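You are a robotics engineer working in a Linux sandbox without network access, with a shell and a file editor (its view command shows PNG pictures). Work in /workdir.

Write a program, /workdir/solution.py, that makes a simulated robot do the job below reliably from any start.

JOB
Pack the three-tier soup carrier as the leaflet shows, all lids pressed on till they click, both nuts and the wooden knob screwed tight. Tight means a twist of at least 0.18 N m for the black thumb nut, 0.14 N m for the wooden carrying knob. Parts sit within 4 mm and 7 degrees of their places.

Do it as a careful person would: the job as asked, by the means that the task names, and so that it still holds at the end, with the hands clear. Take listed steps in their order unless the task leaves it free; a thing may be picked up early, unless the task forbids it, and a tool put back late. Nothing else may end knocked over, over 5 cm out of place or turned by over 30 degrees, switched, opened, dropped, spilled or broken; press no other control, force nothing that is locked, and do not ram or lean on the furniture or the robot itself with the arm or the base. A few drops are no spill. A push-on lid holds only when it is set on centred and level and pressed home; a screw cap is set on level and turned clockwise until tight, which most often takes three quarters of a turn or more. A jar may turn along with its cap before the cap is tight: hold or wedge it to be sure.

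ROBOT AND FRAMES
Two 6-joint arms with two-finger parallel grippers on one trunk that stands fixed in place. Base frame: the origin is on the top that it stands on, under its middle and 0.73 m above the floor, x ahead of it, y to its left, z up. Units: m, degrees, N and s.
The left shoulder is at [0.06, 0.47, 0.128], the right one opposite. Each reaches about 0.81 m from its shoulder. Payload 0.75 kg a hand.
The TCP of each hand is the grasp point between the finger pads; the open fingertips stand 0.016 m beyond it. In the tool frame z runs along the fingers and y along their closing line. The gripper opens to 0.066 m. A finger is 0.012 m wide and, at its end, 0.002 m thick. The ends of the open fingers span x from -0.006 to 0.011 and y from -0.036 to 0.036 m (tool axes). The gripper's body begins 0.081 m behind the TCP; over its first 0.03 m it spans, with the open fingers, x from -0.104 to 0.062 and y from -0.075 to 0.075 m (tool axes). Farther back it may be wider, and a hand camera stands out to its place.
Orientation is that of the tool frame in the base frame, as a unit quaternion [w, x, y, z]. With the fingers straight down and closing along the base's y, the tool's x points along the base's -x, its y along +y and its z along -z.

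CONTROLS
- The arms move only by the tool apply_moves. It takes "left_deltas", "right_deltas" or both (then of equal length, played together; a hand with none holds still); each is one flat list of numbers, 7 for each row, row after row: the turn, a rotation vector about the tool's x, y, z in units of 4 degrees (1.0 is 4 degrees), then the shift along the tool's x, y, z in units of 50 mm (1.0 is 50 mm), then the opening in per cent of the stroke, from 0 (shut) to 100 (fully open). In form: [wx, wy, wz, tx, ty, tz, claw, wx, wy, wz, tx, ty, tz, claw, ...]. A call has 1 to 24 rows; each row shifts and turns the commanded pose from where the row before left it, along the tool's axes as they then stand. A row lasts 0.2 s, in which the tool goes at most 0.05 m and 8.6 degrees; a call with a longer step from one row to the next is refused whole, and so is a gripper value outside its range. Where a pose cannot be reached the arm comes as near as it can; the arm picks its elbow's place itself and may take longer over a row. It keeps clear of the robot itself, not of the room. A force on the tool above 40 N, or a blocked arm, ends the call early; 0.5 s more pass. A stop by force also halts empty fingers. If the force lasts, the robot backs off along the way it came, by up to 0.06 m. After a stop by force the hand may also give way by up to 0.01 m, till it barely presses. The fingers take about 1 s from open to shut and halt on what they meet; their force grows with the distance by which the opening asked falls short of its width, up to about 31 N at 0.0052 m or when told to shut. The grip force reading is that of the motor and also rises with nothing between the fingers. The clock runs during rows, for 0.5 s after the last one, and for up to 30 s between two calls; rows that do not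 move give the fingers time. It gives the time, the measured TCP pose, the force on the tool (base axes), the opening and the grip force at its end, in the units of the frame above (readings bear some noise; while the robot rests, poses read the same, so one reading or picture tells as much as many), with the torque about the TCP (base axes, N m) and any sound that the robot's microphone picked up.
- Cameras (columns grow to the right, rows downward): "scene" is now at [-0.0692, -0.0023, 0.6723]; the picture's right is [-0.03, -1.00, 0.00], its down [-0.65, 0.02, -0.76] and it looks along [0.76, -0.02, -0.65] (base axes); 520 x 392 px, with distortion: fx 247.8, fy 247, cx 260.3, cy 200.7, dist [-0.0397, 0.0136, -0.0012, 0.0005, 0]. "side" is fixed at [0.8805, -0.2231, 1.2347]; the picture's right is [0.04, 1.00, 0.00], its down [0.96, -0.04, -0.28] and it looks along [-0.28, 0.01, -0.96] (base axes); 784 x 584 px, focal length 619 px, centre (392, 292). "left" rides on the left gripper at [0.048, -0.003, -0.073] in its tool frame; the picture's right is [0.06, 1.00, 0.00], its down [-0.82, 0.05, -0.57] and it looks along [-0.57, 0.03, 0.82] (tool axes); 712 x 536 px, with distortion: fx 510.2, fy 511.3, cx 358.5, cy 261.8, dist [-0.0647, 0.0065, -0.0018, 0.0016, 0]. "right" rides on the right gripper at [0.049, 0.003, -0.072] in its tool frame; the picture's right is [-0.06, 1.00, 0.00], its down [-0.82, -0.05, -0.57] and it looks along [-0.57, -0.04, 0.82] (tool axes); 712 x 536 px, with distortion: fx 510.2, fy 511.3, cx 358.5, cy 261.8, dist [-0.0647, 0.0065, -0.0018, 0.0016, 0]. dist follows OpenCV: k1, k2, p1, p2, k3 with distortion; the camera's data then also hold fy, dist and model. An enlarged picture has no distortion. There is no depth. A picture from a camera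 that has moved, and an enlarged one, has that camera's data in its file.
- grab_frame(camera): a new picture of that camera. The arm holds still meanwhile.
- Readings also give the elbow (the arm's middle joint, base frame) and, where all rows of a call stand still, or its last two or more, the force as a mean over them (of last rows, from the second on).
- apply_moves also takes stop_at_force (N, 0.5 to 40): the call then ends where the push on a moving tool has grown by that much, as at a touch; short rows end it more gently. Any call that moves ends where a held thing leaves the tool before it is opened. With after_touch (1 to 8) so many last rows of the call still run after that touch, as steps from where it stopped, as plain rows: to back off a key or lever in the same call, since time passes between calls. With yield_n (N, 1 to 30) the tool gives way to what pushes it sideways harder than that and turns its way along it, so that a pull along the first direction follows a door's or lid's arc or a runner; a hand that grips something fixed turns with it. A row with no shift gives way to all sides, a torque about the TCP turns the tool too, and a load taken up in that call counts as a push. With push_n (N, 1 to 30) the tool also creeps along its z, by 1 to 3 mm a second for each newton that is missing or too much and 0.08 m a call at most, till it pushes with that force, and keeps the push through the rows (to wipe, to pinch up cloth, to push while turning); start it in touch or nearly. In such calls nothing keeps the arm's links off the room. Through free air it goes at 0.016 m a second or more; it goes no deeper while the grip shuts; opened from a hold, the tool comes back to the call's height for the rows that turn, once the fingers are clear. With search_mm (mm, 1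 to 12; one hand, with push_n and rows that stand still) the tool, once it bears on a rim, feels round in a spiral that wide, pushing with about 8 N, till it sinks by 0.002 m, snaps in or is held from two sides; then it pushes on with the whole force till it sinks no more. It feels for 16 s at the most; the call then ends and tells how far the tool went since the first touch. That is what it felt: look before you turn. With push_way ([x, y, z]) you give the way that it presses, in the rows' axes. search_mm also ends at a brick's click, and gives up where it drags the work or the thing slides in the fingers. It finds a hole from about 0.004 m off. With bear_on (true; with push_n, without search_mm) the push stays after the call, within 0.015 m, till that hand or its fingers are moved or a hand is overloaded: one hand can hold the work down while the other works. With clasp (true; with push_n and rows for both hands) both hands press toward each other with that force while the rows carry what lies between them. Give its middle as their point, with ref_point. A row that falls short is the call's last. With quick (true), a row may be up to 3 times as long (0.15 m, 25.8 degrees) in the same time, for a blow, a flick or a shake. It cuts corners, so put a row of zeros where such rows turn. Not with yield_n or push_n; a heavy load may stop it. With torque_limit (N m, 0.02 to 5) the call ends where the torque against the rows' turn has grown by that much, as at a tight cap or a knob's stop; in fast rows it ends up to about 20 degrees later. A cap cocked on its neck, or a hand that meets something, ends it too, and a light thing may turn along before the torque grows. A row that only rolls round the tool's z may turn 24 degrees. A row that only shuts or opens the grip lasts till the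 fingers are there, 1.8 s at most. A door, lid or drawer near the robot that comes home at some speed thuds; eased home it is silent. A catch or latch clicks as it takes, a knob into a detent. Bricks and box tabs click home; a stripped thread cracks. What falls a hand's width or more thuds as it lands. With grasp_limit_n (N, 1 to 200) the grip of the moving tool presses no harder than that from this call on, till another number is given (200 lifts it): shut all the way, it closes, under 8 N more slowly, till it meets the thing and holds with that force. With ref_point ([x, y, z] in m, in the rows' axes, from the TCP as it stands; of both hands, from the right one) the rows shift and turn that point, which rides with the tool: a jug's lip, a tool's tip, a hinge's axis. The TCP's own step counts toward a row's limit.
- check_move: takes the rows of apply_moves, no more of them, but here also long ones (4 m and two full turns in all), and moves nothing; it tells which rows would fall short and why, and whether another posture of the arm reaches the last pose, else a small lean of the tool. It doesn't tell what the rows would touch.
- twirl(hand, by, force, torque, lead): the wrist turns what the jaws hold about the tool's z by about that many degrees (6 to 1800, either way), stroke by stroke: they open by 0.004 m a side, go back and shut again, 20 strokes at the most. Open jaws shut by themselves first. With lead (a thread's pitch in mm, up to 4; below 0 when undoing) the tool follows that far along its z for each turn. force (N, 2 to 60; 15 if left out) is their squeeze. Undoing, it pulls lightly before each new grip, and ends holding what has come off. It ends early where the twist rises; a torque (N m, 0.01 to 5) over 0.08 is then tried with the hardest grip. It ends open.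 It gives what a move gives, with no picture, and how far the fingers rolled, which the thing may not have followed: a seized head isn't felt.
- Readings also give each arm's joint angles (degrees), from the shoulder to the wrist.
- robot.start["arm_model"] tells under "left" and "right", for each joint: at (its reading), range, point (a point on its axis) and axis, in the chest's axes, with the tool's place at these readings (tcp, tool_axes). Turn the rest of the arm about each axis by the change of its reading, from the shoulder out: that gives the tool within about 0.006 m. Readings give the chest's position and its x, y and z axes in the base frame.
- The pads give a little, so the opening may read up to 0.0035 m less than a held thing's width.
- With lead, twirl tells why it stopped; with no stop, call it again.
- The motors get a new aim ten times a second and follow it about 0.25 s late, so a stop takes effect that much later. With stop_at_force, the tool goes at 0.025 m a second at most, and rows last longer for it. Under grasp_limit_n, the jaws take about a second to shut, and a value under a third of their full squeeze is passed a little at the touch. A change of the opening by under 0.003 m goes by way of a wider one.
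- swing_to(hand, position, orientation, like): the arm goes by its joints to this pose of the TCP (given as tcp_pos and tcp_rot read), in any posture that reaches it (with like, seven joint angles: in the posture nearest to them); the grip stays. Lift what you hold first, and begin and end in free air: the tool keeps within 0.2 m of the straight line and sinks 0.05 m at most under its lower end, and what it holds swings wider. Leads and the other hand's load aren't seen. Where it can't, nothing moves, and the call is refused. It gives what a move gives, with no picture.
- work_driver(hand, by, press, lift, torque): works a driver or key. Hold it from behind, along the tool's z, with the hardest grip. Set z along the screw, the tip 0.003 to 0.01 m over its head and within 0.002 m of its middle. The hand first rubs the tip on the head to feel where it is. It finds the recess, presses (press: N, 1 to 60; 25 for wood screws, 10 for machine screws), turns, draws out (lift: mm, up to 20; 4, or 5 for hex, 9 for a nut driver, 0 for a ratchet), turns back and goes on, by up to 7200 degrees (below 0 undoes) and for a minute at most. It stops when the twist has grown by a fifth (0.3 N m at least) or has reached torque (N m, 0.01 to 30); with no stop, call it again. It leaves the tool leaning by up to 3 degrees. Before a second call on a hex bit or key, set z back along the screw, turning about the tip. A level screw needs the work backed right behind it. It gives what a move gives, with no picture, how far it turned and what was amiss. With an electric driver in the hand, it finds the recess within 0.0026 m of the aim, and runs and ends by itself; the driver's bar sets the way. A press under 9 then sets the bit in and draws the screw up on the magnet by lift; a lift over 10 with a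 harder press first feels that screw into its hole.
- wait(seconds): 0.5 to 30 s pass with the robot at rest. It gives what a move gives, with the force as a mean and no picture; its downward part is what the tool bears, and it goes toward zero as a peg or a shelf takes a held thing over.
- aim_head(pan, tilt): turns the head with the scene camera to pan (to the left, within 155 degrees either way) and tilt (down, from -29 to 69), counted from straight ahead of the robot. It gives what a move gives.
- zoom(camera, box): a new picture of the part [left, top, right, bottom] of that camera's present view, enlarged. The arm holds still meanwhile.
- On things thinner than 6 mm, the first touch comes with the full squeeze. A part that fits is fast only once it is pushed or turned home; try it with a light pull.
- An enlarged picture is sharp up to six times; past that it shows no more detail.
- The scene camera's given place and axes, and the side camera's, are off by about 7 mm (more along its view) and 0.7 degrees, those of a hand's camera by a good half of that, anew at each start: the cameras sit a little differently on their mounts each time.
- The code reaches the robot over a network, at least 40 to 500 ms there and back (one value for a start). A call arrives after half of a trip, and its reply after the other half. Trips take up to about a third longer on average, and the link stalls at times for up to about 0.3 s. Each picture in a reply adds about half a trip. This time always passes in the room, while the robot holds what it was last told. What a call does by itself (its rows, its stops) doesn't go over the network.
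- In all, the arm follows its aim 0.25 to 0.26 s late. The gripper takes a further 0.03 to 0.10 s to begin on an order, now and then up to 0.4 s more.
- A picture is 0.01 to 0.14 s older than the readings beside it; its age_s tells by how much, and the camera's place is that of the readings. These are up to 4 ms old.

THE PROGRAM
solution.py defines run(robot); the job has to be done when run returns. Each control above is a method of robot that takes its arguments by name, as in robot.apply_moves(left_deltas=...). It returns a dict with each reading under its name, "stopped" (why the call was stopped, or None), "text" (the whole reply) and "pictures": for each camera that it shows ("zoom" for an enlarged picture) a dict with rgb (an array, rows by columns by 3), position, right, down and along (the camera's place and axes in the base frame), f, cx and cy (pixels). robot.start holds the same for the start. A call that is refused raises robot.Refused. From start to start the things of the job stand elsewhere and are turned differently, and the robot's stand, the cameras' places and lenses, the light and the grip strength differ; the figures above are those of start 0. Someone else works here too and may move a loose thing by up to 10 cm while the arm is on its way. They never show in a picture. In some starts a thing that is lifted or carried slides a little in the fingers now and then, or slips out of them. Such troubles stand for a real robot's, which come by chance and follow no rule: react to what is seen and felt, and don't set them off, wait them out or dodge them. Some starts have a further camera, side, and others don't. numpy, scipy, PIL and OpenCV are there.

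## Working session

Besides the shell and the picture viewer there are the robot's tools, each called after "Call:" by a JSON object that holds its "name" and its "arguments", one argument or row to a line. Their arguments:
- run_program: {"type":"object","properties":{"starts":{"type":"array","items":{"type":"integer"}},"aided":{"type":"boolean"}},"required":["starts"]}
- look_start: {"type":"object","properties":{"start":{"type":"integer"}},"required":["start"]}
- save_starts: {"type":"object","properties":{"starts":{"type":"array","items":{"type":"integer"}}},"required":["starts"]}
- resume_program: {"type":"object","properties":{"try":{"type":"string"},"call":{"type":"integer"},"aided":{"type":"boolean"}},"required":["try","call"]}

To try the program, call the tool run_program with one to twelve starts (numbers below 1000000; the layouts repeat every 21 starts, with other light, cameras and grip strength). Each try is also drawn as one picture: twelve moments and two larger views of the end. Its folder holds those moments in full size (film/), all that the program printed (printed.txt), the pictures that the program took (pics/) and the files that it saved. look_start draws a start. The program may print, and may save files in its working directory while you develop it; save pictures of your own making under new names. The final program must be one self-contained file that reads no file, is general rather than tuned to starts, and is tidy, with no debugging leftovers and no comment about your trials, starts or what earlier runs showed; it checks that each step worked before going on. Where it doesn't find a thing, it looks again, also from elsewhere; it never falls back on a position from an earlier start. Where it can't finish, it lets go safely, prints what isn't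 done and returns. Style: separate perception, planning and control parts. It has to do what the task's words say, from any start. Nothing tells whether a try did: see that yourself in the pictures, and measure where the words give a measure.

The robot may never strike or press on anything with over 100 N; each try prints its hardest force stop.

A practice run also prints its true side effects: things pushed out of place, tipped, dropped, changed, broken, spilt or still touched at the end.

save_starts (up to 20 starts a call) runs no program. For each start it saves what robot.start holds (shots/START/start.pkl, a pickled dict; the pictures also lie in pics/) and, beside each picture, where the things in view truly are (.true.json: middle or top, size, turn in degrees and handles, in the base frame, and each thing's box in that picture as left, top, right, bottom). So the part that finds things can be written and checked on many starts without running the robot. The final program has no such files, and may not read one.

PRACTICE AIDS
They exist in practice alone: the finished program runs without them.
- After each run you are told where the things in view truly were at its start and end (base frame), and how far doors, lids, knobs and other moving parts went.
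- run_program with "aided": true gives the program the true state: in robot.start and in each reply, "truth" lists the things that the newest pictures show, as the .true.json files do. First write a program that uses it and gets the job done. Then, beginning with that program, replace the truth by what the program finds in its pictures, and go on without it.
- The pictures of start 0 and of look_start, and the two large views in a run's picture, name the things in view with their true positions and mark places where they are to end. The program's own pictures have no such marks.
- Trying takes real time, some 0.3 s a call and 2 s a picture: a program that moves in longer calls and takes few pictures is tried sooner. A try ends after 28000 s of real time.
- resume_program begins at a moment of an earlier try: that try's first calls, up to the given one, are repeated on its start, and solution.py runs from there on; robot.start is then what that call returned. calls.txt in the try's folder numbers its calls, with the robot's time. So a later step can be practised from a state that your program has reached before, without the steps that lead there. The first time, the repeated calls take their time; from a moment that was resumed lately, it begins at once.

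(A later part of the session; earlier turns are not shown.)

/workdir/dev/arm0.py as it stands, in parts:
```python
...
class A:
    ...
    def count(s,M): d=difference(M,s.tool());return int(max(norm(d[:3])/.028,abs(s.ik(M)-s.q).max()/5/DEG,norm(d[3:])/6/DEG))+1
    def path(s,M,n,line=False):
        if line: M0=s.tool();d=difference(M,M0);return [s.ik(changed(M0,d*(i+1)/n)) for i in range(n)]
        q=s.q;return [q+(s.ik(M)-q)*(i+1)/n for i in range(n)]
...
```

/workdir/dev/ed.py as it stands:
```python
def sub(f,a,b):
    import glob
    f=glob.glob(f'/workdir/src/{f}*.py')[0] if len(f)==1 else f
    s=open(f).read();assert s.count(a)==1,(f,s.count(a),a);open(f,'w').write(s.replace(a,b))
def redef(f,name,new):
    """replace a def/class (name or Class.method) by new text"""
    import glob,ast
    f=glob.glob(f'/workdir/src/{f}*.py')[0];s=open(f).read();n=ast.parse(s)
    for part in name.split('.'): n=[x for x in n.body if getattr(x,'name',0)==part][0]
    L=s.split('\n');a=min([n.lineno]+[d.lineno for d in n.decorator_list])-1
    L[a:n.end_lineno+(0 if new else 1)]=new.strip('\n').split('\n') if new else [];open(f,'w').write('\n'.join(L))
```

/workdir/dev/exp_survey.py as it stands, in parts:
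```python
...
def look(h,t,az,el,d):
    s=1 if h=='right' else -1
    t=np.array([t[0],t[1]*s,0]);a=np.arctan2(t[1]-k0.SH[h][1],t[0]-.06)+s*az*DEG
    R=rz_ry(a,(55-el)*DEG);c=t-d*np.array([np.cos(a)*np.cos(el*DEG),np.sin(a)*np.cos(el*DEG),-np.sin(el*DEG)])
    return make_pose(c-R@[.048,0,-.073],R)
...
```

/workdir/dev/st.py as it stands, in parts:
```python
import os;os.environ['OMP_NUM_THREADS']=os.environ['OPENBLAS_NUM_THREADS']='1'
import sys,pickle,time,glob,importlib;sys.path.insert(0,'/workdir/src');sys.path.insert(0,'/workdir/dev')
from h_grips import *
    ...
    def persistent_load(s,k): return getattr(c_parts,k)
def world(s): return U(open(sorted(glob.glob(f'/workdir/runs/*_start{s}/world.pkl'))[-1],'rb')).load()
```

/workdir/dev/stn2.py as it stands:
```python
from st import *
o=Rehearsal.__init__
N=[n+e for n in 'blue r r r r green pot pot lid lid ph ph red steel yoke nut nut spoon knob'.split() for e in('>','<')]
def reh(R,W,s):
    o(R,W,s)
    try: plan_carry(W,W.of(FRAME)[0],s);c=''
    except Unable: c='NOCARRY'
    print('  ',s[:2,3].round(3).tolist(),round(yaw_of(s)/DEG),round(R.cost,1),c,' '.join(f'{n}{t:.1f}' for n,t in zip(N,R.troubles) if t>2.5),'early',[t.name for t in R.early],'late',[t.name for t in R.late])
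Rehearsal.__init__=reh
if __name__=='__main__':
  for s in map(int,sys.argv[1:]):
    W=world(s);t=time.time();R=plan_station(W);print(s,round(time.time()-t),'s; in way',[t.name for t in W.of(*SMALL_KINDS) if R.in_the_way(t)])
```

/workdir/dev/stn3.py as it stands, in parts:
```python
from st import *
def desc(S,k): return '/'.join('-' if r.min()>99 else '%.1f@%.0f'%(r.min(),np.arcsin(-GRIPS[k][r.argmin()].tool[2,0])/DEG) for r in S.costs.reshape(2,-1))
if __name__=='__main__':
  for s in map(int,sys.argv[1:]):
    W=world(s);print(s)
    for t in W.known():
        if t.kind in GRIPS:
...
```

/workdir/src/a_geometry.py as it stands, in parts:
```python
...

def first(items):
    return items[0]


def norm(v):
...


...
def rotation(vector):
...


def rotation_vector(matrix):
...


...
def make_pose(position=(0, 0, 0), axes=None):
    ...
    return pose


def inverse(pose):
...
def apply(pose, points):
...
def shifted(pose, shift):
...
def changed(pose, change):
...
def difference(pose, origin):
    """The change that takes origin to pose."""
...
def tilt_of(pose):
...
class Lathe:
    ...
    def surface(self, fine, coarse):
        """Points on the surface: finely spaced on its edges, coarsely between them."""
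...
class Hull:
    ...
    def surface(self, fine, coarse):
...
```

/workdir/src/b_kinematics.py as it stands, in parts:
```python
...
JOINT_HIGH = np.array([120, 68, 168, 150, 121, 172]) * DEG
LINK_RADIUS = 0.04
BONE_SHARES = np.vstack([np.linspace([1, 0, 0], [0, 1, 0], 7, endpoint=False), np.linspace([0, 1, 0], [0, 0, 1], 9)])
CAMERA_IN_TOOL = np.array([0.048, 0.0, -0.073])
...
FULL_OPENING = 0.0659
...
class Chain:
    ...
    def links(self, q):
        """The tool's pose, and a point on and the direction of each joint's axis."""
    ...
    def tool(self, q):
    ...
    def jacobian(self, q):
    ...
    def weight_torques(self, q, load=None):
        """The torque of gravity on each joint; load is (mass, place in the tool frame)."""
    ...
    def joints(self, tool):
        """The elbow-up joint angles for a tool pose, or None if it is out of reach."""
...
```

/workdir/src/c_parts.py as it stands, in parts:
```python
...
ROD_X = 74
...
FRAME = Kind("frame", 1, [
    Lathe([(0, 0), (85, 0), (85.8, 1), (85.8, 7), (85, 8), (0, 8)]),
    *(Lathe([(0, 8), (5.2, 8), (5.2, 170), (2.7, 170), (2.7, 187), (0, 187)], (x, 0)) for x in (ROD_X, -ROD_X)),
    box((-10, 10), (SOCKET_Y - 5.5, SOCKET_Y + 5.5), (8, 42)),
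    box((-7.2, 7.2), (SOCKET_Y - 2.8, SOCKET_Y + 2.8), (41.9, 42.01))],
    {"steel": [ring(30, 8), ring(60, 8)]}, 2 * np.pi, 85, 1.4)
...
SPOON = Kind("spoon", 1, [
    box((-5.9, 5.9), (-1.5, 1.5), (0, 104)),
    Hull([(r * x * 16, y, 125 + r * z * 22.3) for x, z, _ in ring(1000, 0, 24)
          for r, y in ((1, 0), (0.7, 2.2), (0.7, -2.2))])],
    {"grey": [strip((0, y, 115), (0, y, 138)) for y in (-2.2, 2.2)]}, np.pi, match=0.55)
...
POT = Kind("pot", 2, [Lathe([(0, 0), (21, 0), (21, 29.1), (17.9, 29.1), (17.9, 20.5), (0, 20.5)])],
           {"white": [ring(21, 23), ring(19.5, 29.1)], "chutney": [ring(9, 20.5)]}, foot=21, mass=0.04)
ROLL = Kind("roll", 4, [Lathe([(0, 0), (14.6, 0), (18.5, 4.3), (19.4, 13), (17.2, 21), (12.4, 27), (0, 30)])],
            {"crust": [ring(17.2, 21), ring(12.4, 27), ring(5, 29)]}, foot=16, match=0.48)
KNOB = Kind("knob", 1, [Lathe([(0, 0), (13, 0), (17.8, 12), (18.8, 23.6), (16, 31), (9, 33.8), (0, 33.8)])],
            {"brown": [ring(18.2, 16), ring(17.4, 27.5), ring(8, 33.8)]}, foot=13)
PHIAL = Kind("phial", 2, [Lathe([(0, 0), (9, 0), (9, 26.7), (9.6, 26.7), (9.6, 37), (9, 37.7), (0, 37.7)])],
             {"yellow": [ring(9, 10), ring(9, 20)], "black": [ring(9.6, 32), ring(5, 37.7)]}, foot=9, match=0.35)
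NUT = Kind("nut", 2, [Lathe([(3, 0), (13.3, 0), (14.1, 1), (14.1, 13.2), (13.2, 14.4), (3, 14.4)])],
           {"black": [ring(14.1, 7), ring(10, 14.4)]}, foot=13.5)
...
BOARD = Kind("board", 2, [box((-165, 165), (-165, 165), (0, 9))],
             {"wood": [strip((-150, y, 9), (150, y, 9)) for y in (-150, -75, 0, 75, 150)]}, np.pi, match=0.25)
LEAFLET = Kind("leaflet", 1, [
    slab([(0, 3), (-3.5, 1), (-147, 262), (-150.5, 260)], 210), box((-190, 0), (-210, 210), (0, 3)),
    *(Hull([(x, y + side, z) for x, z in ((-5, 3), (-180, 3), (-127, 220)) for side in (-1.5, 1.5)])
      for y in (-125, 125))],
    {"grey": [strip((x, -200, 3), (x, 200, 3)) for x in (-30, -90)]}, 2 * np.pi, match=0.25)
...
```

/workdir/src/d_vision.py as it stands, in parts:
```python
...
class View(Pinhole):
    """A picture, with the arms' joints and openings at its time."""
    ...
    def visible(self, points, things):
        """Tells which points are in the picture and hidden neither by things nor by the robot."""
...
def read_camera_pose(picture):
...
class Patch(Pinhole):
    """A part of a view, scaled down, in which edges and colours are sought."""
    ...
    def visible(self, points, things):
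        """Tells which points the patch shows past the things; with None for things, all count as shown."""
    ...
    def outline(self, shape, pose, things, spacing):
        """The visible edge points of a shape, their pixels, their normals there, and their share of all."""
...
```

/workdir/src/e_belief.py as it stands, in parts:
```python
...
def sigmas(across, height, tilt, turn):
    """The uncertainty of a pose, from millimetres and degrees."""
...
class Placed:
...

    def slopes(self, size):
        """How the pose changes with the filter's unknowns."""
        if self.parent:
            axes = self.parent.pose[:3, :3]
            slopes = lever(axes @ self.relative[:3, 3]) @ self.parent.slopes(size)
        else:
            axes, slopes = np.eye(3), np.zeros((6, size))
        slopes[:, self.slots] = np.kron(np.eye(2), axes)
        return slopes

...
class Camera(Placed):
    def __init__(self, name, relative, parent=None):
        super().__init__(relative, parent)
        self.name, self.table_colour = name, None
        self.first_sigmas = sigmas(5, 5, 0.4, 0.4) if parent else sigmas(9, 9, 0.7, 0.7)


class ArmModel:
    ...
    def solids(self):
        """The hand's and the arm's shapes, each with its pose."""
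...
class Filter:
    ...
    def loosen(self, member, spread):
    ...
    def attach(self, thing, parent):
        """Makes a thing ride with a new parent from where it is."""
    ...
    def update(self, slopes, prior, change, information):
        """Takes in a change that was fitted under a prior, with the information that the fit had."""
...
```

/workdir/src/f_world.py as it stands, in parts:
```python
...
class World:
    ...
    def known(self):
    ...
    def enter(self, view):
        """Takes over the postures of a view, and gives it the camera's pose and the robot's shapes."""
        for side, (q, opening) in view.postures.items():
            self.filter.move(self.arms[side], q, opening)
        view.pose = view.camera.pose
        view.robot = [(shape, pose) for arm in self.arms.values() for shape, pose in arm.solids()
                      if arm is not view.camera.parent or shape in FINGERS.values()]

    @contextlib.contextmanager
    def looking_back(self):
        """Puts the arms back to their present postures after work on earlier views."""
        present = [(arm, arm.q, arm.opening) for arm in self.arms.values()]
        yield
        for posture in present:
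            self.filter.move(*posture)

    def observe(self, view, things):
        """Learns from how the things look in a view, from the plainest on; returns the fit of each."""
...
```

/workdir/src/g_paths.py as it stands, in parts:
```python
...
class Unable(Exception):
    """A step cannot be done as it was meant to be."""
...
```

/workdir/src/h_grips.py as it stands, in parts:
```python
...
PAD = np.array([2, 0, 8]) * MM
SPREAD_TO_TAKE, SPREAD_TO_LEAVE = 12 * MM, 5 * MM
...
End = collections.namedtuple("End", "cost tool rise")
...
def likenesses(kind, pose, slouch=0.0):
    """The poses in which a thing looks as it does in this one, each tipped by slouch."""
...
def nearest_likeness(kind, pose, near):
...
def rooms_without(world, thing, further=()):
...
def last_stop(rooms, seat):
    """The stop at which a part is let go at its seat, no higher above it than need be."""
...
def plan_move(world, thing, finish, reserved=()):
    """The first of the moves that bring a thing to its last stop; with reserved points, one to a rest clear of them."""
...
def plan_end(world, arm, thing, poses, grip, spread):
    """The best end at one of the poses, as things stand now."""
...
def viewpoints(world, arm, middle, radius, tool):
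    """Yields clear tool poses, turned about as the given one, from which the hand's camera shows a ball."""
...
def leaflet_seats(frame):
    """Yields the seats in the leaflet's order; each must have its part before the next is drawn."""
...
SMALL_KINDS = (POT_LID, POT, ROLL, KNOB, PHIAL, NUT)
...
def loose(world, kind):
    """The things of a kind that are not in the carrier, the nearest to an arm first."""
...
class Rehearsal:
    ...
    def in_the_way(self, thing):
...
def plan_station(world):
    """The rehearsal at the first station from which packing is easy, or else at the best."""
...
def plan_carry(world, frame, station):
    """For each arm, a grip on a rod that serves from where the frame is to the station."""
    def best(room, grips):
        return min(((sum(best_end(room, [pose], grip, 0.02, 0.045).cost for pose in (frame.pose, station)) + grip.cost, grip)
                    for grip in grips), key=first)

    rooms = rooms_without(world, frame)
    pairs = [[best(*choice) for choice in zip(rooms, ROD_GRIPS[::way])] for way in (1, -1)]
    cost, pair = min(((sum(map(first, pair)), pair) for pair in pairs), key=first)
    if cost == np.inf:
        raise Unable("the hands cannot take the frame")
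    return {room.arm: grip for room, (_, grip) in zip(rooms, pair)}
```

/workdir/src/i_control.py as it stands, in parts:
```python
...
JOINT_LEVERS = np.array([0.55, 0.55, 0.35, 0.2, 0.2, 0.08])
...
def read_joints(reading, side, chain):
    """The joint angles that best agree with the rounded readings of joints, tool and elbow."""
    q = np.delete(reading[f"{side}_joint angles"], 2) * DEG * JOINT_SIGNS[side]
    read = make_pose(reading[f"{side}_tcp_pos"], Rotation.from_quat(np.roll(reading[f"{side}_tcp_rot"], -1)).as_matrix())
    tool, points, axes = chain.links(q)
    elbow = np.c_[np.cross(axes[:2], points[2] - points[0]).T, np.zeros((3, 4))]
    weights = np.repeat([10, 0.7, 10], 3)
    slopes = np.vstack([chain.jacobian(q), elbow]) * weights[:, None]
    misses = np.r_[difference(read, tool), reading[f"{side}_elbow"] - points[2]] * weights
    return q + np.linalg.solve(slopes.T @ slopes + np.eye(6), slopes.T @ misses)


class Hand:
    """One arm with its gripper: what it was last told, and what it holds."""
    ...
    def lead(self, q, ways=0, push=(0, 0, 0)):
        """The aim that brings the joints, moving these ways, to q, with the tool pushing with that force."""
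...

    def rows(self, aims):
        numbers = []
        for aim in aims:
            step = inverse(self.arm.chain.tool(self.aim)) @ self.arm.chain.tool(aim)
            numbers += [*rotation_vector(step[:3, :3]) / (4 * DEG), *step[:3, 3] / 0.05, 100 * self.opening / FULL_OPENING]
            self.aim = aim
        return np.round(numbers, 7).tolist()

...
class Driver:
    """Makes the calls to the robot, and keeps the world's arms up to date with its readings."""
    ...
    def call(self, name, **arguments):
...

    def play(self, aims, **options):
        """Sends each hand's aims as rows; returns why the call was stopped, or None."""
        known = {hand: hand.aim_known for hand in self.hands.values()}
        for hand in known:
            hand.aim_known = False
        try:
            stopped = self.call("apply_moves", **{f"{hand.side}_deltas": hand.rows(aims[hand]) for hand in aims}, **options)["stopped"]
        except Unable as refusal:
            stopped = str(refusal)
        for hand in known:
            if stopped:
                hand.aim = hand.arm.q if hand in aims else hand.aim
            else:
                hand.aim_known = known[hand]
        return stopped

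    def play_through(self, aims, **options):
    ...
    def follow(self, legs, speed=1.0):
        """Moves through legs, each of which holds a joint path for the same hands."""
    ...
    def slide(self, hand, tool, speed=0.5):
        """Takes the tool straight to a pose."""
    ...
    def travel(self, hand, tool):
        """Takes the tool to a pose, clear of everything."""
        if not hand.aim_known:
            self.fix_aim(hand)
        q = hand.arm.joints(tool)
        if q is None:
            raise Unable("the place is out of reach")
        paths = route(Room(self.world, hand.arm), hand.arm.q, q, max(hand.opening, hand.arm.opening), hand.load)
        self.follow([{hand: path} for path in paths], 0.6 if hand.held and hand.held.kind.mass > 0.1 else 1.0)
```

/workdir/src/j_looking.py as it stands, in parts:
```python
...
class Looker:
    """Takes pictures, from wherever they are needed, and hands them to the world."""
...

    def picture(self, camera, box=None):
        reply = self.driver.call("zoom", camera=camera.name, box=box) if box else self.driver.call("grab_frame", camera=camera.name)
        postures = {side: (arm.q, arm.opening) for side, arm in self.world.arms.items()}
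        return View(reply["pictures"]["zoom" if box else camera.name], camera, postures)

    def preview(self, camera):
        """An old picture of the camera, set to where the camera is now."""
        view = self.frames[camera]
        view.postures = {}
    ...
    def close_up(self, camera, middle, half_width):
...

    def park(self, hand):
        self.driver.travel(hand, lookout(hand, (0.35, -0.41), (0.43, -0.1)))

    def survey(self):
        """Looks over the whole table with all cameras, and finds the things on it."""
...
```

```bash
cd /workdir
python - <<'E'
import sys;sys.path.insert(0,'/workdir/dev')
from ed import *
sub('e','self.name, self.table_colour = name, None','self.name, self.read_mount, self.table_colour = name, relative, None')
redef('i','Driver.play','''
    def play(self, aims, **options):
        """Sends each hand's aims as rows; returns why the call was stopped, or None."""
        stopped = self.call("apply_moves", **{f"{hand.side}_deltas": hand.rows(aims[hand]) for hand in aims}, **options)["stopped"]
        for hand in aims:
            hand.aim, hand.aim_known = (hand.arm.q, False) if stopped else (aims[hand][-1], hand.aim_known)
        return stopped
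''')
redef('i','Hand.rows','''
    def rows(self, aims):
        tools = [self.arm.chain.tool(aim) for aim in (self.aim, *aims)]
        steps = [inverse(before) @ after for before, after in zip(tools, tools[1:])]
        claw = min(100 * self.opening / FULL_OPENING, 100)
        return np.ravel([[*rotation_vector(step[:3, :3]) / (4 * DEG), *step[:3, 3] / 0.05, claw] for step in steps]).round(7).tolist()
''')
open('src/i_control.py','a').write('''
    def settle(self, hand, tool, points, tolerance):
        """Nudges the joints until some points, given in the tool frame, are where that pose has them."""
        arm, goal = hand.arm, hand.arm.joints(tool)
        if goal is None:
            raise Unable("the place is out of reach")
        extra = np.zeros((3, 6))
        for attempt in range(9):
            misses = (apply(arm.pose, points) - apply(tool, points)) * [1, 1, 0.5]
            if norm(misses).max() < tolerance * (1 + 0.08 * attempt):
                break
            ways = (np.sign(goal - arm.q) * (np.abs(goal - arm.q) * JOINT_LEVERS > 0.3 * tolerance)).astype(int)
            kick = hand.lead(goal, 0.95 * ways) + extra[ways, range(6)]
            self.play_through({hand: [kick, kick, *[hand.lead(goal)] * 2]})
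            extra[ways, range(6)] += np.clip(0.5 * (goal - arm.q), -0.3 * DEG, 0.3 * DEG) * np.abs(ways)

    def sink(self, hand, depth, push=0.0):
        """Lowers the tool by the shoulder alone, which leaves the other joints stuck where they are."""
        goal = hand.arm.lowered(hand.arm.q, depth)
        aims = [hand.lead(hand.arm.q + share * (goal - hand.arm.q), SHOULDER) for share in (0.4, 0.75, 1, 1)]
        self.play_through({hand: [*aims, *[hand.lead(goal)] * 2]})

    def set_fingers(self, hands, opening, squeeze=200):
        for hand in hands:
            hand.opening = opening
        self.play_through({hand: [hand.aim] * 2 for hand in hands}, grasp_limit_n=squeeze)
''')
sub('e','''    def slopes(self, size):
        jacobian''','''    def lowered(self, q, depth):
        """The posture in which the shoulder alone has taken the tool down by depth."""
        return q - SHOULDER * depth / self.chain.jacobian(q)[2, 1]

    def slopes(self, size):
        jacobian''')
sub('b','LINK_RADIUS = 0.04\n','SHOULDER = np.eye(6)[1]\nLINK_RADIUS = 0.04\n')
redef('j','Looker.picture','''
    def picture(self, camera, box=None):
        reply = self.driver.call("zoom", camera=camera.name, box=box) if box else self.driver.call("grab_frame", camera=camera.name)
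        picture, arm = reply["pictures"]["zoom" if box else camera.name], camera.parent
        if arm and (q := arm.chain.joints(read_camera_pose(picture) @ inverse(camera.read_mount))) is not None:
            self.world.filter.move(arm, q, arm.opening)
        return View(picture, camera, {side: (arm.q, arm.opening) for side, arm in self.world.arms.items()})
''')
sub('j','''    def park(self, hand):''','''    def look(self, thing, hand, all_eyes=False):
        """Looks at a thing and those around it, with the hand's camera or all; tells whether it is as believed."""
        own = self.world.cameras[hand.side]
        confirmed = False
        for camera in [own, *(other for other in self.frames if all_eyes and other is not own)]:
            if camera is own or self.world.shown_share(self.preview(camera), thing) > 0.1:
                view = self.picture(own) if camera is own else self.close_up(camera, thing.middle, 0.13)
                self.world.enter(view)
                near = [other for other in self.world.known() if other.kind not in (BOARD, LEAFLET) and (
                    other is thing or norm(other.middle - thing.middle) < 0.2 and self.world.shown_share(view, other) > 0.06)]
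                confirmed |= self.world.observe(view, near)[thing].good
        return confirmed

    def park(self, hand):''')
sub('f','''    @contextlib.contextmanager''','''    def shown_share(self, view, thing):
        """The share of a thing that lies in a view and is not hidden by others."""
        others = in_the_way(view, self.solids(but=thing), thing.middle, thing.kind.shape.radius)
        return view.visible(apply(thing.pose, thing.kind.surface[::5]), others).mean()

    @contextlib.contextmanager''')
E
cat > src/k_skills.py <<'E'
from j_looking import *

# =============================================================================
# Control: taking, placing, pressing and screwing
# =============================================================================

SQUEEZES = {ROLL: 4.5, POT: 14, PHIAL: 14}
HOVER = 3.5 * MM


def guide_points(thing):
    """The points of a held thing that have to meet their places, in the tool frame."""
    reach = ROD_X * MM if thing.kind.period and thing.kind is not SPOON else 0
    return apply(thing.relative, [[reach, 0, 0], [-reach, 0, 0]])


class Worker:
    def __init__(self, robot):
        self.driver = Driver(robot)
        self.looker = Looker(self.driver)
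        self.world, self.filter, self.hands = self.driver.world, self.driver.world.filter, self.driver.hands
        self.busy = set()

    def use(self, arm):
        """The arm's hand, once the other one is out of the way."""
        for other in self.busy - {arm}:
            self.looker.park(self.hands[other])
        self.busy = {arm}
        return self.hands[arm]

    def go_and_look(self, hand, thing, tool):
        hand.opening = FULL_OPENING
        middle = (thing.middle + apply(tool, PAD)) / 2
        for pose in viewpoints(self.world, hand.arm, middle, thing.kind.shape.radius, tool):
            with contextlib.suppress(Unable):
                self.driver.travel(hand, pose)
                break
        return self.looker.look(thing, hand)

    def reach_for(self, hand, end, opening):
        """Brings the open fingers down around a thing."""
        hand.opening = opening
        self.driver.travel(hand, shifted(end.tool, end.rise * UP))
        tolerance = (1.0 if end.cost > 1.2 else 1.8) * MM
        for rise in (min(end.rise, 0.025), 0):
            self.driver.slide(hand, shifted(end.tool, rise * UP))
            self.driver.settle(hand, shifted(end.tool, rise * UP), [PAD], tolerance if rise else 1.2 * MM)

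    def take(self, move):
        thing, grip, hand = move.thing, move.grip, self.use(move.arm)
        self.filter.loosen(thing, sigmas(0.7, 0.1, 0.2, 0.7))
        if not self.go_and_look(hand, thing, move.take.tool):
            raise Unable(f"the {thing.name} is not where it was")
        end = plan_end(self.world, hand.arm, thing, likenesses(thing.kind, thing.pose), grip, SPREAD_TO_TAKE)
        self.reach_for(hand, end, grip.width + SPREAD_TO_TAKE)
        self.driver.set_fingers([hand], 0, SQUEEZES.get(thing.kind, 200))
        if not -5.5 * MM < hand.arm.opening - grip.width < 3 * MM:
            self.driver.set_fingers([hand], grip.width + SPREAD_TO_TAKE)
            self.driver.slide(hand, shifted(end.tool, end.rise * UP))
            raise Unable(f"the fingers missed the {thing.name}")
        self.filter.attach(thing, hand.arm)
        hand.held, thing.seated = thing, False
        hand.arm.load = (thing.kind.mass, apply(thing.relative, thing.kind.shape.middle))
        self.driver.slide(hand, shifted(end.tool, end.rise * UP))
        self.filter.loosen(thing, sigmas(1.5, 1.5, 3, 3))
        if not self.looker.look(thing, hand, all_eyes=thing.kind not in SMALL_KINDS):
            raise Unable(f"the {thing.name} is not in the hand as it should be")
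        return hand

    def pass_gate(self, hand, gate, depth):
        """Lines the held thing up over an edge and lowers it past; tells whether it went."""
        thing, arm = hand.held, hand.arm
        for rough in (True, False):
            q = arm.joints(nearest_likeness(thing.kind, gate.pose, thing.pose) @ inverse(thing.relative))
            if q is None:
                raise Unable("the place is out of reach")
            hover = arm.tool(arm.lowered(q, -HOVER))
            if rough:
                self.driver.slide(hand, hover)
                self.filter.loosen(thing, sigmas(0.3, 0.3, 0.4, 0.4))
                self.looker.look(thing, hand, all_eyes=True)
        self.driver.settle(hand, hover, guide_points(thing), 0.4 * gate.play)
        self.driver.sink(hand, thing.pose[2, 3] - gate.pose[2, 3] + depth)
        self.filter.loosen(thing, sigmas(0.7, 1, 1.5, 1))
        self.looker.look(thing, hand)
        return (apply(arm.pose, guide_points(thing))[:, 2] - gate.pose[2, 3]).max() < -0.4 * depth

    def put(self, hand, move, seat):
        thing, grip, driver = hand.held, move.grip, self.driver
        held = grip._replace(tool=inverse(thing.relative))
        poses = likenesses(thing.kind, move.goal, 0 if move.last else grip.slouch)
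        end = plan_end(self.world, hand.arm, thing, poses, held, SPREAD_TO_LEAVE)
        goal = end.tool @ thing.relative
        driver.travel(hand, shifted(end.tool, end.rise * UP))
        self.filter.loosen(thing, sigmas(1, 1, 1.5, 1.5))
        self.looker.look(thing, hand, all_eyes=move.last)
        for gate in seat.gates if move.last else ():
            depth = gate.pose[2, 3] - goal[2, 3]
            if depth > MM:
                for _ in range(4):
                    if self.pass_gate(hand, gate, min(depth + MM, 8 * MM)):
                        break
                else:
                    raise Unable(f"the {thing.name} does not go in")
        if move.last:
            goal = shifted(nearest_likeness(thing.kind, seat.pose, goal), UP * (move.goal[2, 3] - seat.pose[2, 3]) * (seat.drops[0] > 0))
        if thing.pose[2, 3] > goal[2, 3] + 2 * MM and thing.kind not in (NUT, KNOB):
            driver.slide(hand, shifted(goal, -0.5 * MM * UP) @ inverse(thing.relative), 0.35)
        return end

    def let_go(self, hand, grip, end, base):
        thing = hand.held
        self.driver.set_fingers([hand], grip.width + SPREAD_TO_LEAVE)
        self.filter.attach(thing, base)
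        hand.held = hand.arm.load = None
        self.driver.slide(hand, shifted(hand.arm.pose, UP * (end.tool[2, 3] + end.rise - hand.arm.pose[2, 3])))
E
cat > src/l_job.py <<'E'
from k_skills import *


class Job:
    def __init__(self, robot):
        self.worker = Worker(robot)
        self.world = self.worker.world
        self.frame = self.world.of(FRAME)[0]
        self.parts = []

    def shift(self, move, seat=None):
        worker, thing = self.worker, move.thing
        hand = worker.take(move)
        self.mark('taken')
        end = worker.put(hand, move, seat)
        self.mark('put')
        worker.let_go(hand, move.grip, end, seat.base if move.last else None)
        goal = seat.pose if move.last else move.goal
        pose = make_pose([*thing.pose[:2, 3], goal[2, 3]], nearest_likeness(thing.kind, goal, thing.pose)[:3, :3])
        thing.relative = inverse(thing.parent.pose) @ pose if thing.parent else pose
        self.world.filter.loosen(thing, sigmas(1.5, 1, 1.5, 1.5))
        return worker.go_and_look(hand, thing, end.tool) and worker.looker.look(thing, hand, True)

    def carry(self):
        worker, frame, station, driver = self.worker, self.frame, self.plan.station, self.worker.driver
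        grips = {worker.hands[arm]: grip for arm, grip in plan_carry(self.world, frame, station).items()}
        for hand, grip in grips.items():
            worker.go_and_look(hand, frame, frame.pose @ grip.tool)
        worker.busy = set(worker.hands)
        for hand, grip in grips.items():
            worker.reach_for(hand, End(0, frame.pose @ grip.tool, 0.045), 0.035)
        driver.set_fingers(grips, 0)
        start = frame.pose
        stops = [start, shifted(start, 0.014 * UP), shifted(station, 0.014 * UP), shifted(station, -0.001 * UP)]
        for hand in grips:
            hand.arm.load = (FRAME.mass / 2, PAD)
        driver.follow([{hand: follow(hand.arm, [changed(a, difference(b, a) * share) @ grip.tool for share in np.linspace(0, 1, 12)])
                        for hand, grip in grips.items()} for a, b in zip(stops, stops[1:])], 0.35)
        for hand in grips:
            hand.arm.load = None
        driver.play_through({hand: [hand.lead(hand.arm.q)] * 2 for hand in grips})
        driver.set_fingers(grips, 0.04)
        frame.relative = station
        self.world.filter.loosen(frame, sigmas(3, 0.2, 0.1, 2))
        for hand, grip in grips.items():
            driver.slide(hand, shifted(hand.arm.pose, 0.045 * UP))
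            worker.go_and_look(hand, frame, frame.pose @ grip.tool)

    def run(self):
        self.worker.looker.survey()
        self.mark('surveyed')
        self.go_on()

    def go_on(self):
        world = self.world
        if not hasattr(self, 'plan'):
            plan = plan_station(world)
            for thing in world.of(*SMALL_KINDS):
                if thing in plan.early or plan.in_the_way(thing):
                    self.shift(plan_move(world, thing, plan.finishes[thing.kind], plan.reserved))
                    self.mark('aside')
            self.plan = plan
            self.carry()
            self.mark('carried')
        for number, seat in enumerate(leaflet_seats(self.frame)):
            while number >= len(self.parts):
                thing = loose(world, seat.kind)[0]
                move = plan_move(world, thing, last_stop(rooms_without(world, thing), seat))
                self.shift(move, seat)
                if move.last:
                    thing.seated = True
                    self.parts.append(thing)
                    print('  SEAT', thing.name, difference(thing.pose, nearest_likeness(thing.kind, seat.pose, thing.pose)) / np.repeat([MM, DEG], 3))
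                self.mark('done')
            seat.part = self.parts[number]

    def mark(self, name):
        pass
E
cat > dev/harness.py <<'E'
"""Dev wrapper: logging to log.txt, overlays in ov/, checkpoints for resume."""
import os;os.environ['OMP_NUM_THREADS']=os.environ['OPENBLAS_NUM_THREADS']='1'
import sys,pickle,time,re,glob,shutil,traceback
if os.path.basename(os.getcwd())!='workdir' and not os.path.exists('src'): shutil.copytree('/workdir/src','src',ignore=shutil.ignore_patterns('__pycache__'))
sys.path.insert(0,os.path.abspath('src'));sys.dont_write_bytecode=True
from l_job import *
import c_parts,l_job,k_skills,h_grips,j_looking
cv2.setNumThreads(1);np.set_printoptions(precision=1,suppress=True,linewidth=200,floatmode='fixed')
class S: n=0;clock=0;log=None;robot=None;job=None;last=None;cams={}
UN=np.repeat([MM,DEG],3)
def f1(v): return '['+' '.join('%.1f'%x for x in np.ravel(v))+']'
def log(*a):
    if S.log is None: S.log=open('log.txt','w',buffering=1)
    print(S.n,'%.0fs'%S.clock,*[f1(x) if isinstance(x,np.ndarray) else x for x in a],file=S.log)
class Spy:
    def __init__(s,r): s.r=r;s.start=r.start;s.Refused=r.Refused
    def __getattr__(s,name):
        def f(**a):
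            S.n+=1
            try: r=getattr(s.r,name)(**a)
            except s.Refused as e: log('REFUSED',name,e);raise
            S.last=r
            if 'clock' in r:
                S.clock=r['clock']
                ex=[x for x in r['text'].split('\n') if not re.match(r'(clock|left_|right_|chest|head pan|left joints allow|right joints allow|stops so far)',x) and 'mean' not in x]
                if ex: log('TEXT',name,ex)
            return r
        return f
class P(pickle.Pickler):
    def persistent_id(s,o):
        if isinstance(o,Kind): return next(k for k,v in vars(c_parts).items() if v is o)
        if isinstance(o,Spy): return 'robot'
        if isinstance(o,(Patch,Shape)): return 'none'
class U(pickle.Unpickler):
    def persistent_load(s,k): return S.robot if k=='robot' else None if k=='none' else getattr(c_parts,k)
def mark(job,name):
    if 'clock' not in S.last: job.worker.driver.call('wait',seconds=.5)
    os.makedirs('ck',exist_ok=True);P(open(f'ck/{S.n}_{S.clock:.1f}_{name}.pkl','wb')).dump(job);log('MARK',name,'cpu',round(time.process_time()))
    if name=='surveyed': P(open('world.pkl','wb')).dump(job.world);log('missing',[t.name for t in job.world.things if not t.found])
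def wrapm(cls,name,before=None,after=None):
    o=getattr(cls,name)
    def f(*a,**k):
        c=before and before(*a,**k)
        r=o(*a,**k)
        if after: after(c,r,*a,**k)
        return r
    setattr(cls,name,f)
def overlay(W,v,fits):
    im=v.rgb[...,::-1].copy();p=Patch.__new__(Patch);p.view,p.pose,p.rgb,p.f,p.centre=v,v.pose,v.rgb,v.f,v.centre
    for t,f in fits.items():
        px=p.outline(t.kind.shape,t.pose,f.things[v],4)[1]
        for x,y in np.rint(px).astype(int): im[y,x]=(0,255,0) if f.good else (0,0,255)
    os.makedirs('ov',exist_ok=True);cv2.imwrite(f'ov/{S.n}.jpg',im,[cv2.IMWRITE_JPEG_QUALITY,92,cv2.IMWRITE_JPEG_SAMPLING_FACTOR,cv2.IMWRITE_JPEG_SAMPLING_FACTOR_444])
def obs(c,fits,W,v,things):
    if getattr(S,'target',None) not in fits: return
    f=fits[S.target];bad=[f'{t.name} q{g.quality:.2f} v{g.seen:.2f} s{g.surprise:.0f}' for t,g in fits.items() if t is not S.target and not g.good and g.seen>.3]
    log('    see',v.camera.name,S.target.name,'ok' if f.good else 'BAD',f'q{f.quality:.2f} v{f.seen:.2f} s{f.surprise:.1f}',f.change/UN,f'+{sum(g.good for g in fits.values())-f.good}',*bad);overlay(W,v,fits)
wrapm(World,'observe',None,obs)
wrapm(Looker,'look',lambda s,t,*a,**k:setattr(S,'target',t),lambda *a,**k:setattr(S,'target',None))
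wrapm(Driver,'settle',lambda s,h,tool,pts,tol:(S.n,(apply(h.arm.pose,pts)-apply(tool,pts)).mean(0)/MM),lambda c,r,s,h,tool,pts,tol:log('    settle',S.n-c[0],c[1],'->',(apply(h.arm.pose,pts)-apply(tool,pts)).mean(0)/MM) if S.n>c[0] else 0)
wrapm(Driver,'set_fingers',None,lambda c,r,s,hs,o,*a,**k:o or log('    fingers',np.array([h.arm.opening/MM for h in hs])))
def gdesc(g): return 'pitch %.0f at %s'%(np.arctan2(-g.tool[2,0],-g.tool[2,2])/DEG,f1(g.tool[:3,3]/MM))
wrapm(Worker,'take',lambda s,m:log('MOVE',m.thing.name,s.hands[m.arm].side,gdesc(m.grip),'cost %.1f/%.1f'%(m.take.cost,m.cost),m.thing.pose[:3,3]/MM,'tilt %.0f'%(tilt_of(m.thing.pose)/DEG),'->',m.goal[:3,3]/MM,'SEAT' if m.last else 'rest'))
wrapm(Worker,'pass_gate',None,lambda c,r,s,h,g,*a:log('  gate',r,difference(h.held.pose,nearest_likeness(h.held.kind,g.pose,h.held.pose))/UN))
oi=Unable.__init__
def ui(s,*a): oi(s,*a);log('UNABLE',*a,[f.name for f in traceback.extract_stack()[-5:-1]])
Unable.__init__=ui
Job.mark=mark
def load(robot):
    S.robot=Spy(robot);S.last=robot.start;S.clock=robot.start['clock']
    for f in sorted(glob.glob('/workdir/runs/*/ck/*.pkl'),key=lambda f:(round(abs(float(os.path.basename(f).split('_')[1])-S.clock),1),-os.path.getmtime(f)))[:6]:
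        job=U(open(f,'rb')).load();r=job.worker.driver.reading
        if max(norm(np.subtract(r[h+'_tcp_pos'],robot.start[h+'_tcp_pos'])) for h in SIDES)<.003:
            S.n=int(os.path.basename(f).split('_')[0]);S.job=job;log('resumed',f);return job
    raise Exception('no checkpoint')
def main(robot,resume=None):
    try:
        if robot.start['clock']>1: job=load(robot);(resume or Job.go_on)(job)
        else: S.robot=Spy(robot);S.job=Job(S.robot);S.job.run()
    except Exception: log(traceback.format_exc());print(traceback.format_exc()[-700:])
E
cat > solution.py <<'E'
import sys;sys.path.insert(0,'/workdir/dev')
from harness import *
o=Job.mark
def m(j,n):
    o(j,n)
    if len(j.parts)>=3: raise Exception('enough')
Job.mark=m
def run(robot): main(robot)
E
python -c "import solution"; tail -3 runs/014_start0/calls.txt | cut -c1-200; head -3 runs/014_start0/calls.txt | cut -c1-200
```

```text
52 139.7 s apply_moves
53 140.4 s grab_frame
54 144.0 s apply_moves
1 0.2 s grab_frame
2 0.7 s grab_frame
3 2.3 s aim_head
```

Call:
{"name": "run_program", "arguments": {
  "starts": [0]
}}

```text
start 0: the program ran to its end; ended at 23 s after 18 calls; force stops 0; side effects: none; picture: runs/015_start0/film.png
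truly, at the start (base frame, m): carrier frame middle [0.51, -0.05, 0.093], turned 90.0 degrees; blue tin middle [0.445, -0.41, 0.034], turned 90.0 degrees; green tin middle [0.63, -0.45, 0.034], turned -112.0 degrees; red soup tin middle [0.372, 0.348, 0.034], turned -65.0 degrees; mini roll middle [0.371, -0.11, 0.015], turned -133.0 degrees; mini roll middle [0.441, -0.202, 0.024], turned 17.0 degrees; mini roll middle [0.715, -0.258, 0.015], turned 21.0 degrees; mini roll middle [0.326, -0.276, 0.015], turned 127.0 degrees; chutney pot middle [0.582, -0.276, 0.024], turned -179.0 degrees; oil phial middle [0.667, 0.199, 0.028], turned 148.0 degrees; chutney pot middle [0.555, -0.204, 0.024], turned 90.0 degrees; oil phial middle [0.505, 0.239, 0.028], turned 171.0 degrees; carrier yoke middle [0.467, 0.143, 0.026], turned 180.0 degrees; carrier spoon middle [0.544, 0.217, 0.083], turned 90.0 degrees; chutney lid middle [0.664, -0.118, 0.008], turned 25.0 degrees; chutney lid middle [0.64, -0.203, 0.017], turned 90.0 degrees
truly, at the end (base frame, m): carrier frame middle [0.51, -0.05, 0.093], turned 90.0 degrees; blue tin middle [0.445, -0.41, 0.034], turned 90.0 degrees; green tin middle [0.63, -0.45, 0.034], turned -112.0 degrees; red soup tin middle [0.372, 0.348, 0.034], turned -65.0 degrees; mini roll middle [0.371, -0.11, 0.015], turned -133.0 degrees; mini roll middle [0.441, -0.202, 0.024], turned 17.0 degrees; mini roll middle [0.715, -0.258, 0.015], turned 21.0 degrees; mini roll middle [0.326, -0.276, 0.015], turned 127.0 degrees; chutney pot middle [0.582, -0.276, 0.024], turned -179.0 degrees; oil phial middle [0.667, 0.199, 0.028], turned 148.0 degrees; chutney pot middle [0.555, -0.204, 0.024], turned 90.0 degrees; oil phial middle [0.505,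 0.239, 0.028], turned 171.0 degrees; carrier yoke middle [0.467, 0.143, 0.026], turned 180.0 degrees; carrier spoon middle [0.544, 0.217, 0.083], turned 90.0 degrees; chutney lid middle [0.664, -0.118, 0.008], turned 25.0 degrees; chutney lid middle [0.64, -0.203, 0.017], turned 90.0 degrees
etch(overview, views)
    ~~~~~~~~~~~~~~~~~^^^^^^^^^^^^^^^^^
  File "/workdir/runs/015_start0/src/f_world.py", line 201, in sketch
    self.search(BOARD, [overview], TABLE_SPOTS, [rot_z(turn * DEG) for turn in (-4, 0, 4)], False)
    ~~~~~~~~~~~^^^^^^^^^^^^^^^^^^^^^^^^^^^^^^^^^^^^^^^^^^^^^^^^^^^^^^^^^^^^^^^^^^^^^^^^^^^^^^^^^^^
  File "/workdir/runs/015_start0/src/f_world.py", line 189, in search
    matches.append((*self.examine([view, *others], kind, middle, [axes]), view))
                     ~~~~~~~~~~~~^^^^^^^^^^^^^^^^^^^^^^^^^^^^^^^^^^^^^^^
  File "/workdir/runs/015_start0/src/f_world.py", line 166, in examine
    return max(matches, key=first)
TypeError: 'View' object is not callable
```

```bash
cd /workdir; cat $(ls -d runs/* | tail -1)/log.txt | cut -c1-200
```

```text
18 20s Traceback (most recent call last):
  File "/workdir/dev/harness.py", line 79, in main
    else: S.robot=Spy(robot);S.job=Job(S.robot);S.job.run()
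                                                ~~~~~~~~~^^
  File "/workdir/runs/015_start0/src/l_job.py", line 50, in run
    self.worker.looker.survey()
    ~~~~~~~~~~~~~~~~~~~~~~~~~^^
  File "/workdir/runs/015_start0/src/j_looking.py", line 82, in survey
    self.world.sketch(overview, views)
    ~~~~~~~~~~~~~~~~~^^^^^^^^^^^^^^^^^
  File "/workdir/runs/015_start0/src/f_world.py", line 201, in sketch
    self.search(BOARD, [overview], TABLE_SPOTS, [rot_z(turn * DEG) for turn in (-4, 0, 4)], False)
    ~~~~~~~~~~~^^^^^^^^^^^^^^^^^^^^^^^^^^^^^^^^^^^^^^^^^^^^^^^^^^^^^^^^^^^^^^^^^^^^^^^^^^^^^^^^^^^
  File "/workdir/runs/015_start0/src/f_world.py", line 189, in search
    matches.append((*self.examine([view, *others], kind, middle, [axes]), view))
                     ~~~~~~~~~~~~^^^^^^^^^^^^^^^^^^^^^^^^^^^^^^^^^^^^^^^
  File "/workdir/runs/015_start0/src/f_world.py", line 166, in examine
    return max(matches, key=first)
TypeError: 'View' object is not callable
```

```bash
cd /workdir && python - <<'E'
import re,glob
for f in glob.glob('src/*.py'):
    s=open(f).read();s=s.replace('key=first','key=rank').replace('map(first,','map(rank,').replace('def first(items):\n    return items[0]','def rank(option):\n    """Options are tuples that are compared by their first item alone."""\n    return option[0]');open(f,'w').write(s)
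E
cat > dev/fake.py <<'E'
"""blind dry run: python dev/fake.py S  (log in /tmp/fakeS/log.txt)"""
import sys;sys.path.insert(0,'/workdir/dev')
from harness import *
import harness
class Fake:
    class Refused(Exception): pass
    def __init__(s,W):
        s.C={h:a.chain for h,a in W.arms.items()};s.q={h:a.q.copy() for h,a in W.arms.items()};s.cmd={h:s.C[h].tool(s.q[h]) for h in SIDES};s.o={h:FULL_OPENING for h in SIDES};s.t=0;s.W=W;s.width=0;s.start=s.read()
    def read(s):
        r=dict(clock=s.t,stopped=None,text='clock')
        for h in SIDES:
            T,Pp,_=s.C[h].links(s.q[h]);r.update({h+'_tcp_pos':T[:3,3],h+'_tcp_rot':np.roll(Rotation.from_matrix(T[:3,:3]).as_quat(),1),h+'_elbow':Pp[2],h+'_opening':s.o[h],h+'_joint angles':np.insert(s.q[h]*JOINT_SIGNS[h]/DEG,2,0),h+'_ft_force':np.zeros(3),h+'_ft_torque':np.zeros(3)})
        return r
    def swing_to(s,hand,position,orientation,like): s.cmd[hand]=make_pose(position,Rotation.from_quat(np.roll(orientation,-1)).as_matrix());s.t+=1;return s.read()
    def wait(s,seconds): s.t+=seconds;return s.read()
    def apply_moves(s,**a):
        for h in SIDES:
            R=np.reshape(a.get(h+'_deltas',[]),(-1,7));assert len(R)<=24
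            if len(R): s.t+=len(R)*.2+.8
            for r in R:
                assert norm(r[3:6])<=1 and (norm(r[:3])*4<=8.6*(1+2*a.get('quick',0)) or abs(r[2])<=6 and norm(r[[0,1,3,4,5]])<1e-6),r
                s.cmd[h]=s.cmd[h]@make_pose(r[3:6]*.05,rotation(r[:3]*4*DEG));c=s.C[h].joints(s.cmd[h]);t=s.C[h].weight_torques(c,s.W.arms[h].load);c=c+GIVE*t;b=FRICTION+LOADED_FRICTION*abs(t)
                s.q[h]=np.clip(s.q[h],c-b,c+b);s.o[h]=r[6]/100*FULL_OPENING or s.width
        return s.read()
if __name__=='__main__':
  for st in sys.argv[1:]:
    W=U(open(sorted(glob.glob(f'/workdir/runs/*_start{st}/world.pkl'))[-1],'rb')).load();os.makedirs(f'/tmp/fake{st}',exist_ok=True);os.chdir(f'/tmp/fake{st}');S.log=None;S.n=0
    F=Fake(W);S.robot=Spy(F)
    def dinit(s,robot): s.robot,s.reading,s.world=robot,F.start,W;s.hands={a:Hand(h,a) for h,a in W.arms.items()}
    def linit(s,d): s.driver,s.world=d,W
    Driver.__init__=dinit;Looker.__init__=linit;Looker.survey=lambda s:0;Looker.look=lambda *a,**k:True;Job.mark=lambda *a:0
    wrapm(Worker,'take',lambda s,m:setattr(F,'width',m.grip.width-MM));wrapm(Job,'carry',lambda *a:setattr(F,'width',.009))
    if os.path.exists('/workdir/dev/fakex.py'): exec(open('/workdir/dev/fakex.py').read())
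    t=time.time()
    try: Job(S.robot).run()
    except Exception: print(traceback.format_exc()[-600:])
    L=open('log.txt').read();print(st,'calls',S.n,'sim',round(F.t),'cpu',round(time.time()-t),'moves',L.count('MOVE'),[l for l in L.split('\n') if 'UNABLE' in l][:8])
E
python dev/fake.py 0 | tail -12; grep MOVE /tmp/fake0/log.txt
```

```text
  File "/workdir/src/l_job.py", line 15, in shift
    end = worker.put(hand, move, seat)
  File "/workdir/src/k_skills.py", line 94, in put
    driver.travel(hand, shifted(end.tool, end.rise * UP))
    ~~~~~~~~~~~~~^^^^^^^^^^^^^^^^^^^^^^^^^^^^^^^^^^^^^^^^
  File "/workdir/src/i_control.py", line 147, in travel
    paths = route(Room(self.world, hand.arm), hand.arm.q, q, max(hand.opening, hand.arm.opening), hand.load)
  File "/workdir/src/g_paths.py", line 137, in route
    raise Unable("there is no clear way")
g_paths.Unable: there is no clear way

0 calls 204 sim 556 cpu 24 moves 13 ["204 556s UNABLE there is no clear way ['shift', 'put', 'travel', 'route']"]
0 0s MOVE roll right pitch 10 at [0.6 0.0 23.9] cost 0.1/6.0 [375.4 -116.9 -0.0] tilt 0 -> [500.7 -283.6 9.0] rest
30 88s MOVE blue tin right pitch 0 at [2.0 58.7 49.0] cost 0.2/2.4 [446.2 -418.1 8.9] tilt 0 -> [394.2 -91.0 8.0] SEAT
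51 154s MOVE roll right pitch -20 at [4.6 0.0 22.0] cost 0.1/4.0 [328.7 -282.8 0.0] tilt 0 -> [427.3 -100.6 23.0] SEAT
66 197s MOVE roll right pitch -15 at [4.0 0.0 22.3] cost 0.1/4.1 [444.1 -209.8 9.1] tilt 0 -> [385.5 -124.2 23.0] SEAT
81 242s MOVE roll right pitch -15 at [4.0 0.0 22.3] cost 0.2/4.0 [500.8 -283.9 9.0] tilt 0 -> [403.7 -58.8 23.0] SEAT
94 279s MOVE roll right pitch 54 at [-5.3 0.0 23.6] cost 0.6/7.3 [714.4 -268.9 0.6] tilt 17 -> [486.0 -373.1 9.0] rest
107 315s MOVE roll right pitch -15 at [4.0 0.0 22.3] cost 0.1/3.7 [486.0 -373.2 9.0] tilt 0 -> [361.9 -82.4 23.0] SEAT
119 346s MOVE green tin right pitch 15 at [15.1 56.7 50.9] cost 0.1/2.4 [631.2 -460.0 9.0] tilt 0 -> [394.6 -91.5 54.0] SEAT
138 395s MOVE pot right pitch 10 at [0.6 0.0 29.9] cost 0.1/3.0 [585.0 -285.4 9.0] tilt 0 -> [379.9 -67.7 60.0] SEAT
152 430s MOVE pot right pitch 10 at [0.6 0.0 29.9] cost 0.1/3.1 [558.6 -213.1 9.0] tilt 0 -> [407.5 -116.4 60.0] SEAT
168 472s MOVE pot lid right pitch 20 at [-0.9 0.0 20.7] cost 0.6/3.6 [643.5 -212.7 9.0] tilt 0 -> [379.9 -68.6 77.0] SEAT
185 512s MOVE pot lid right pitch 38 at [-3.3 0.0 20.9] cost 0.9/6.8 [667.7 -128.1 -0.1] tilt 0 -> [530.0 -253.7 9.0] rest
198 544s MOVE pot lid right pitch 20 at [-0.9 0.0 20.7] cost 0.2/3.2 [530.0 -253.9 9.0] tilt 0 -> [407.1 -117.1 77.0] SEAT
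```

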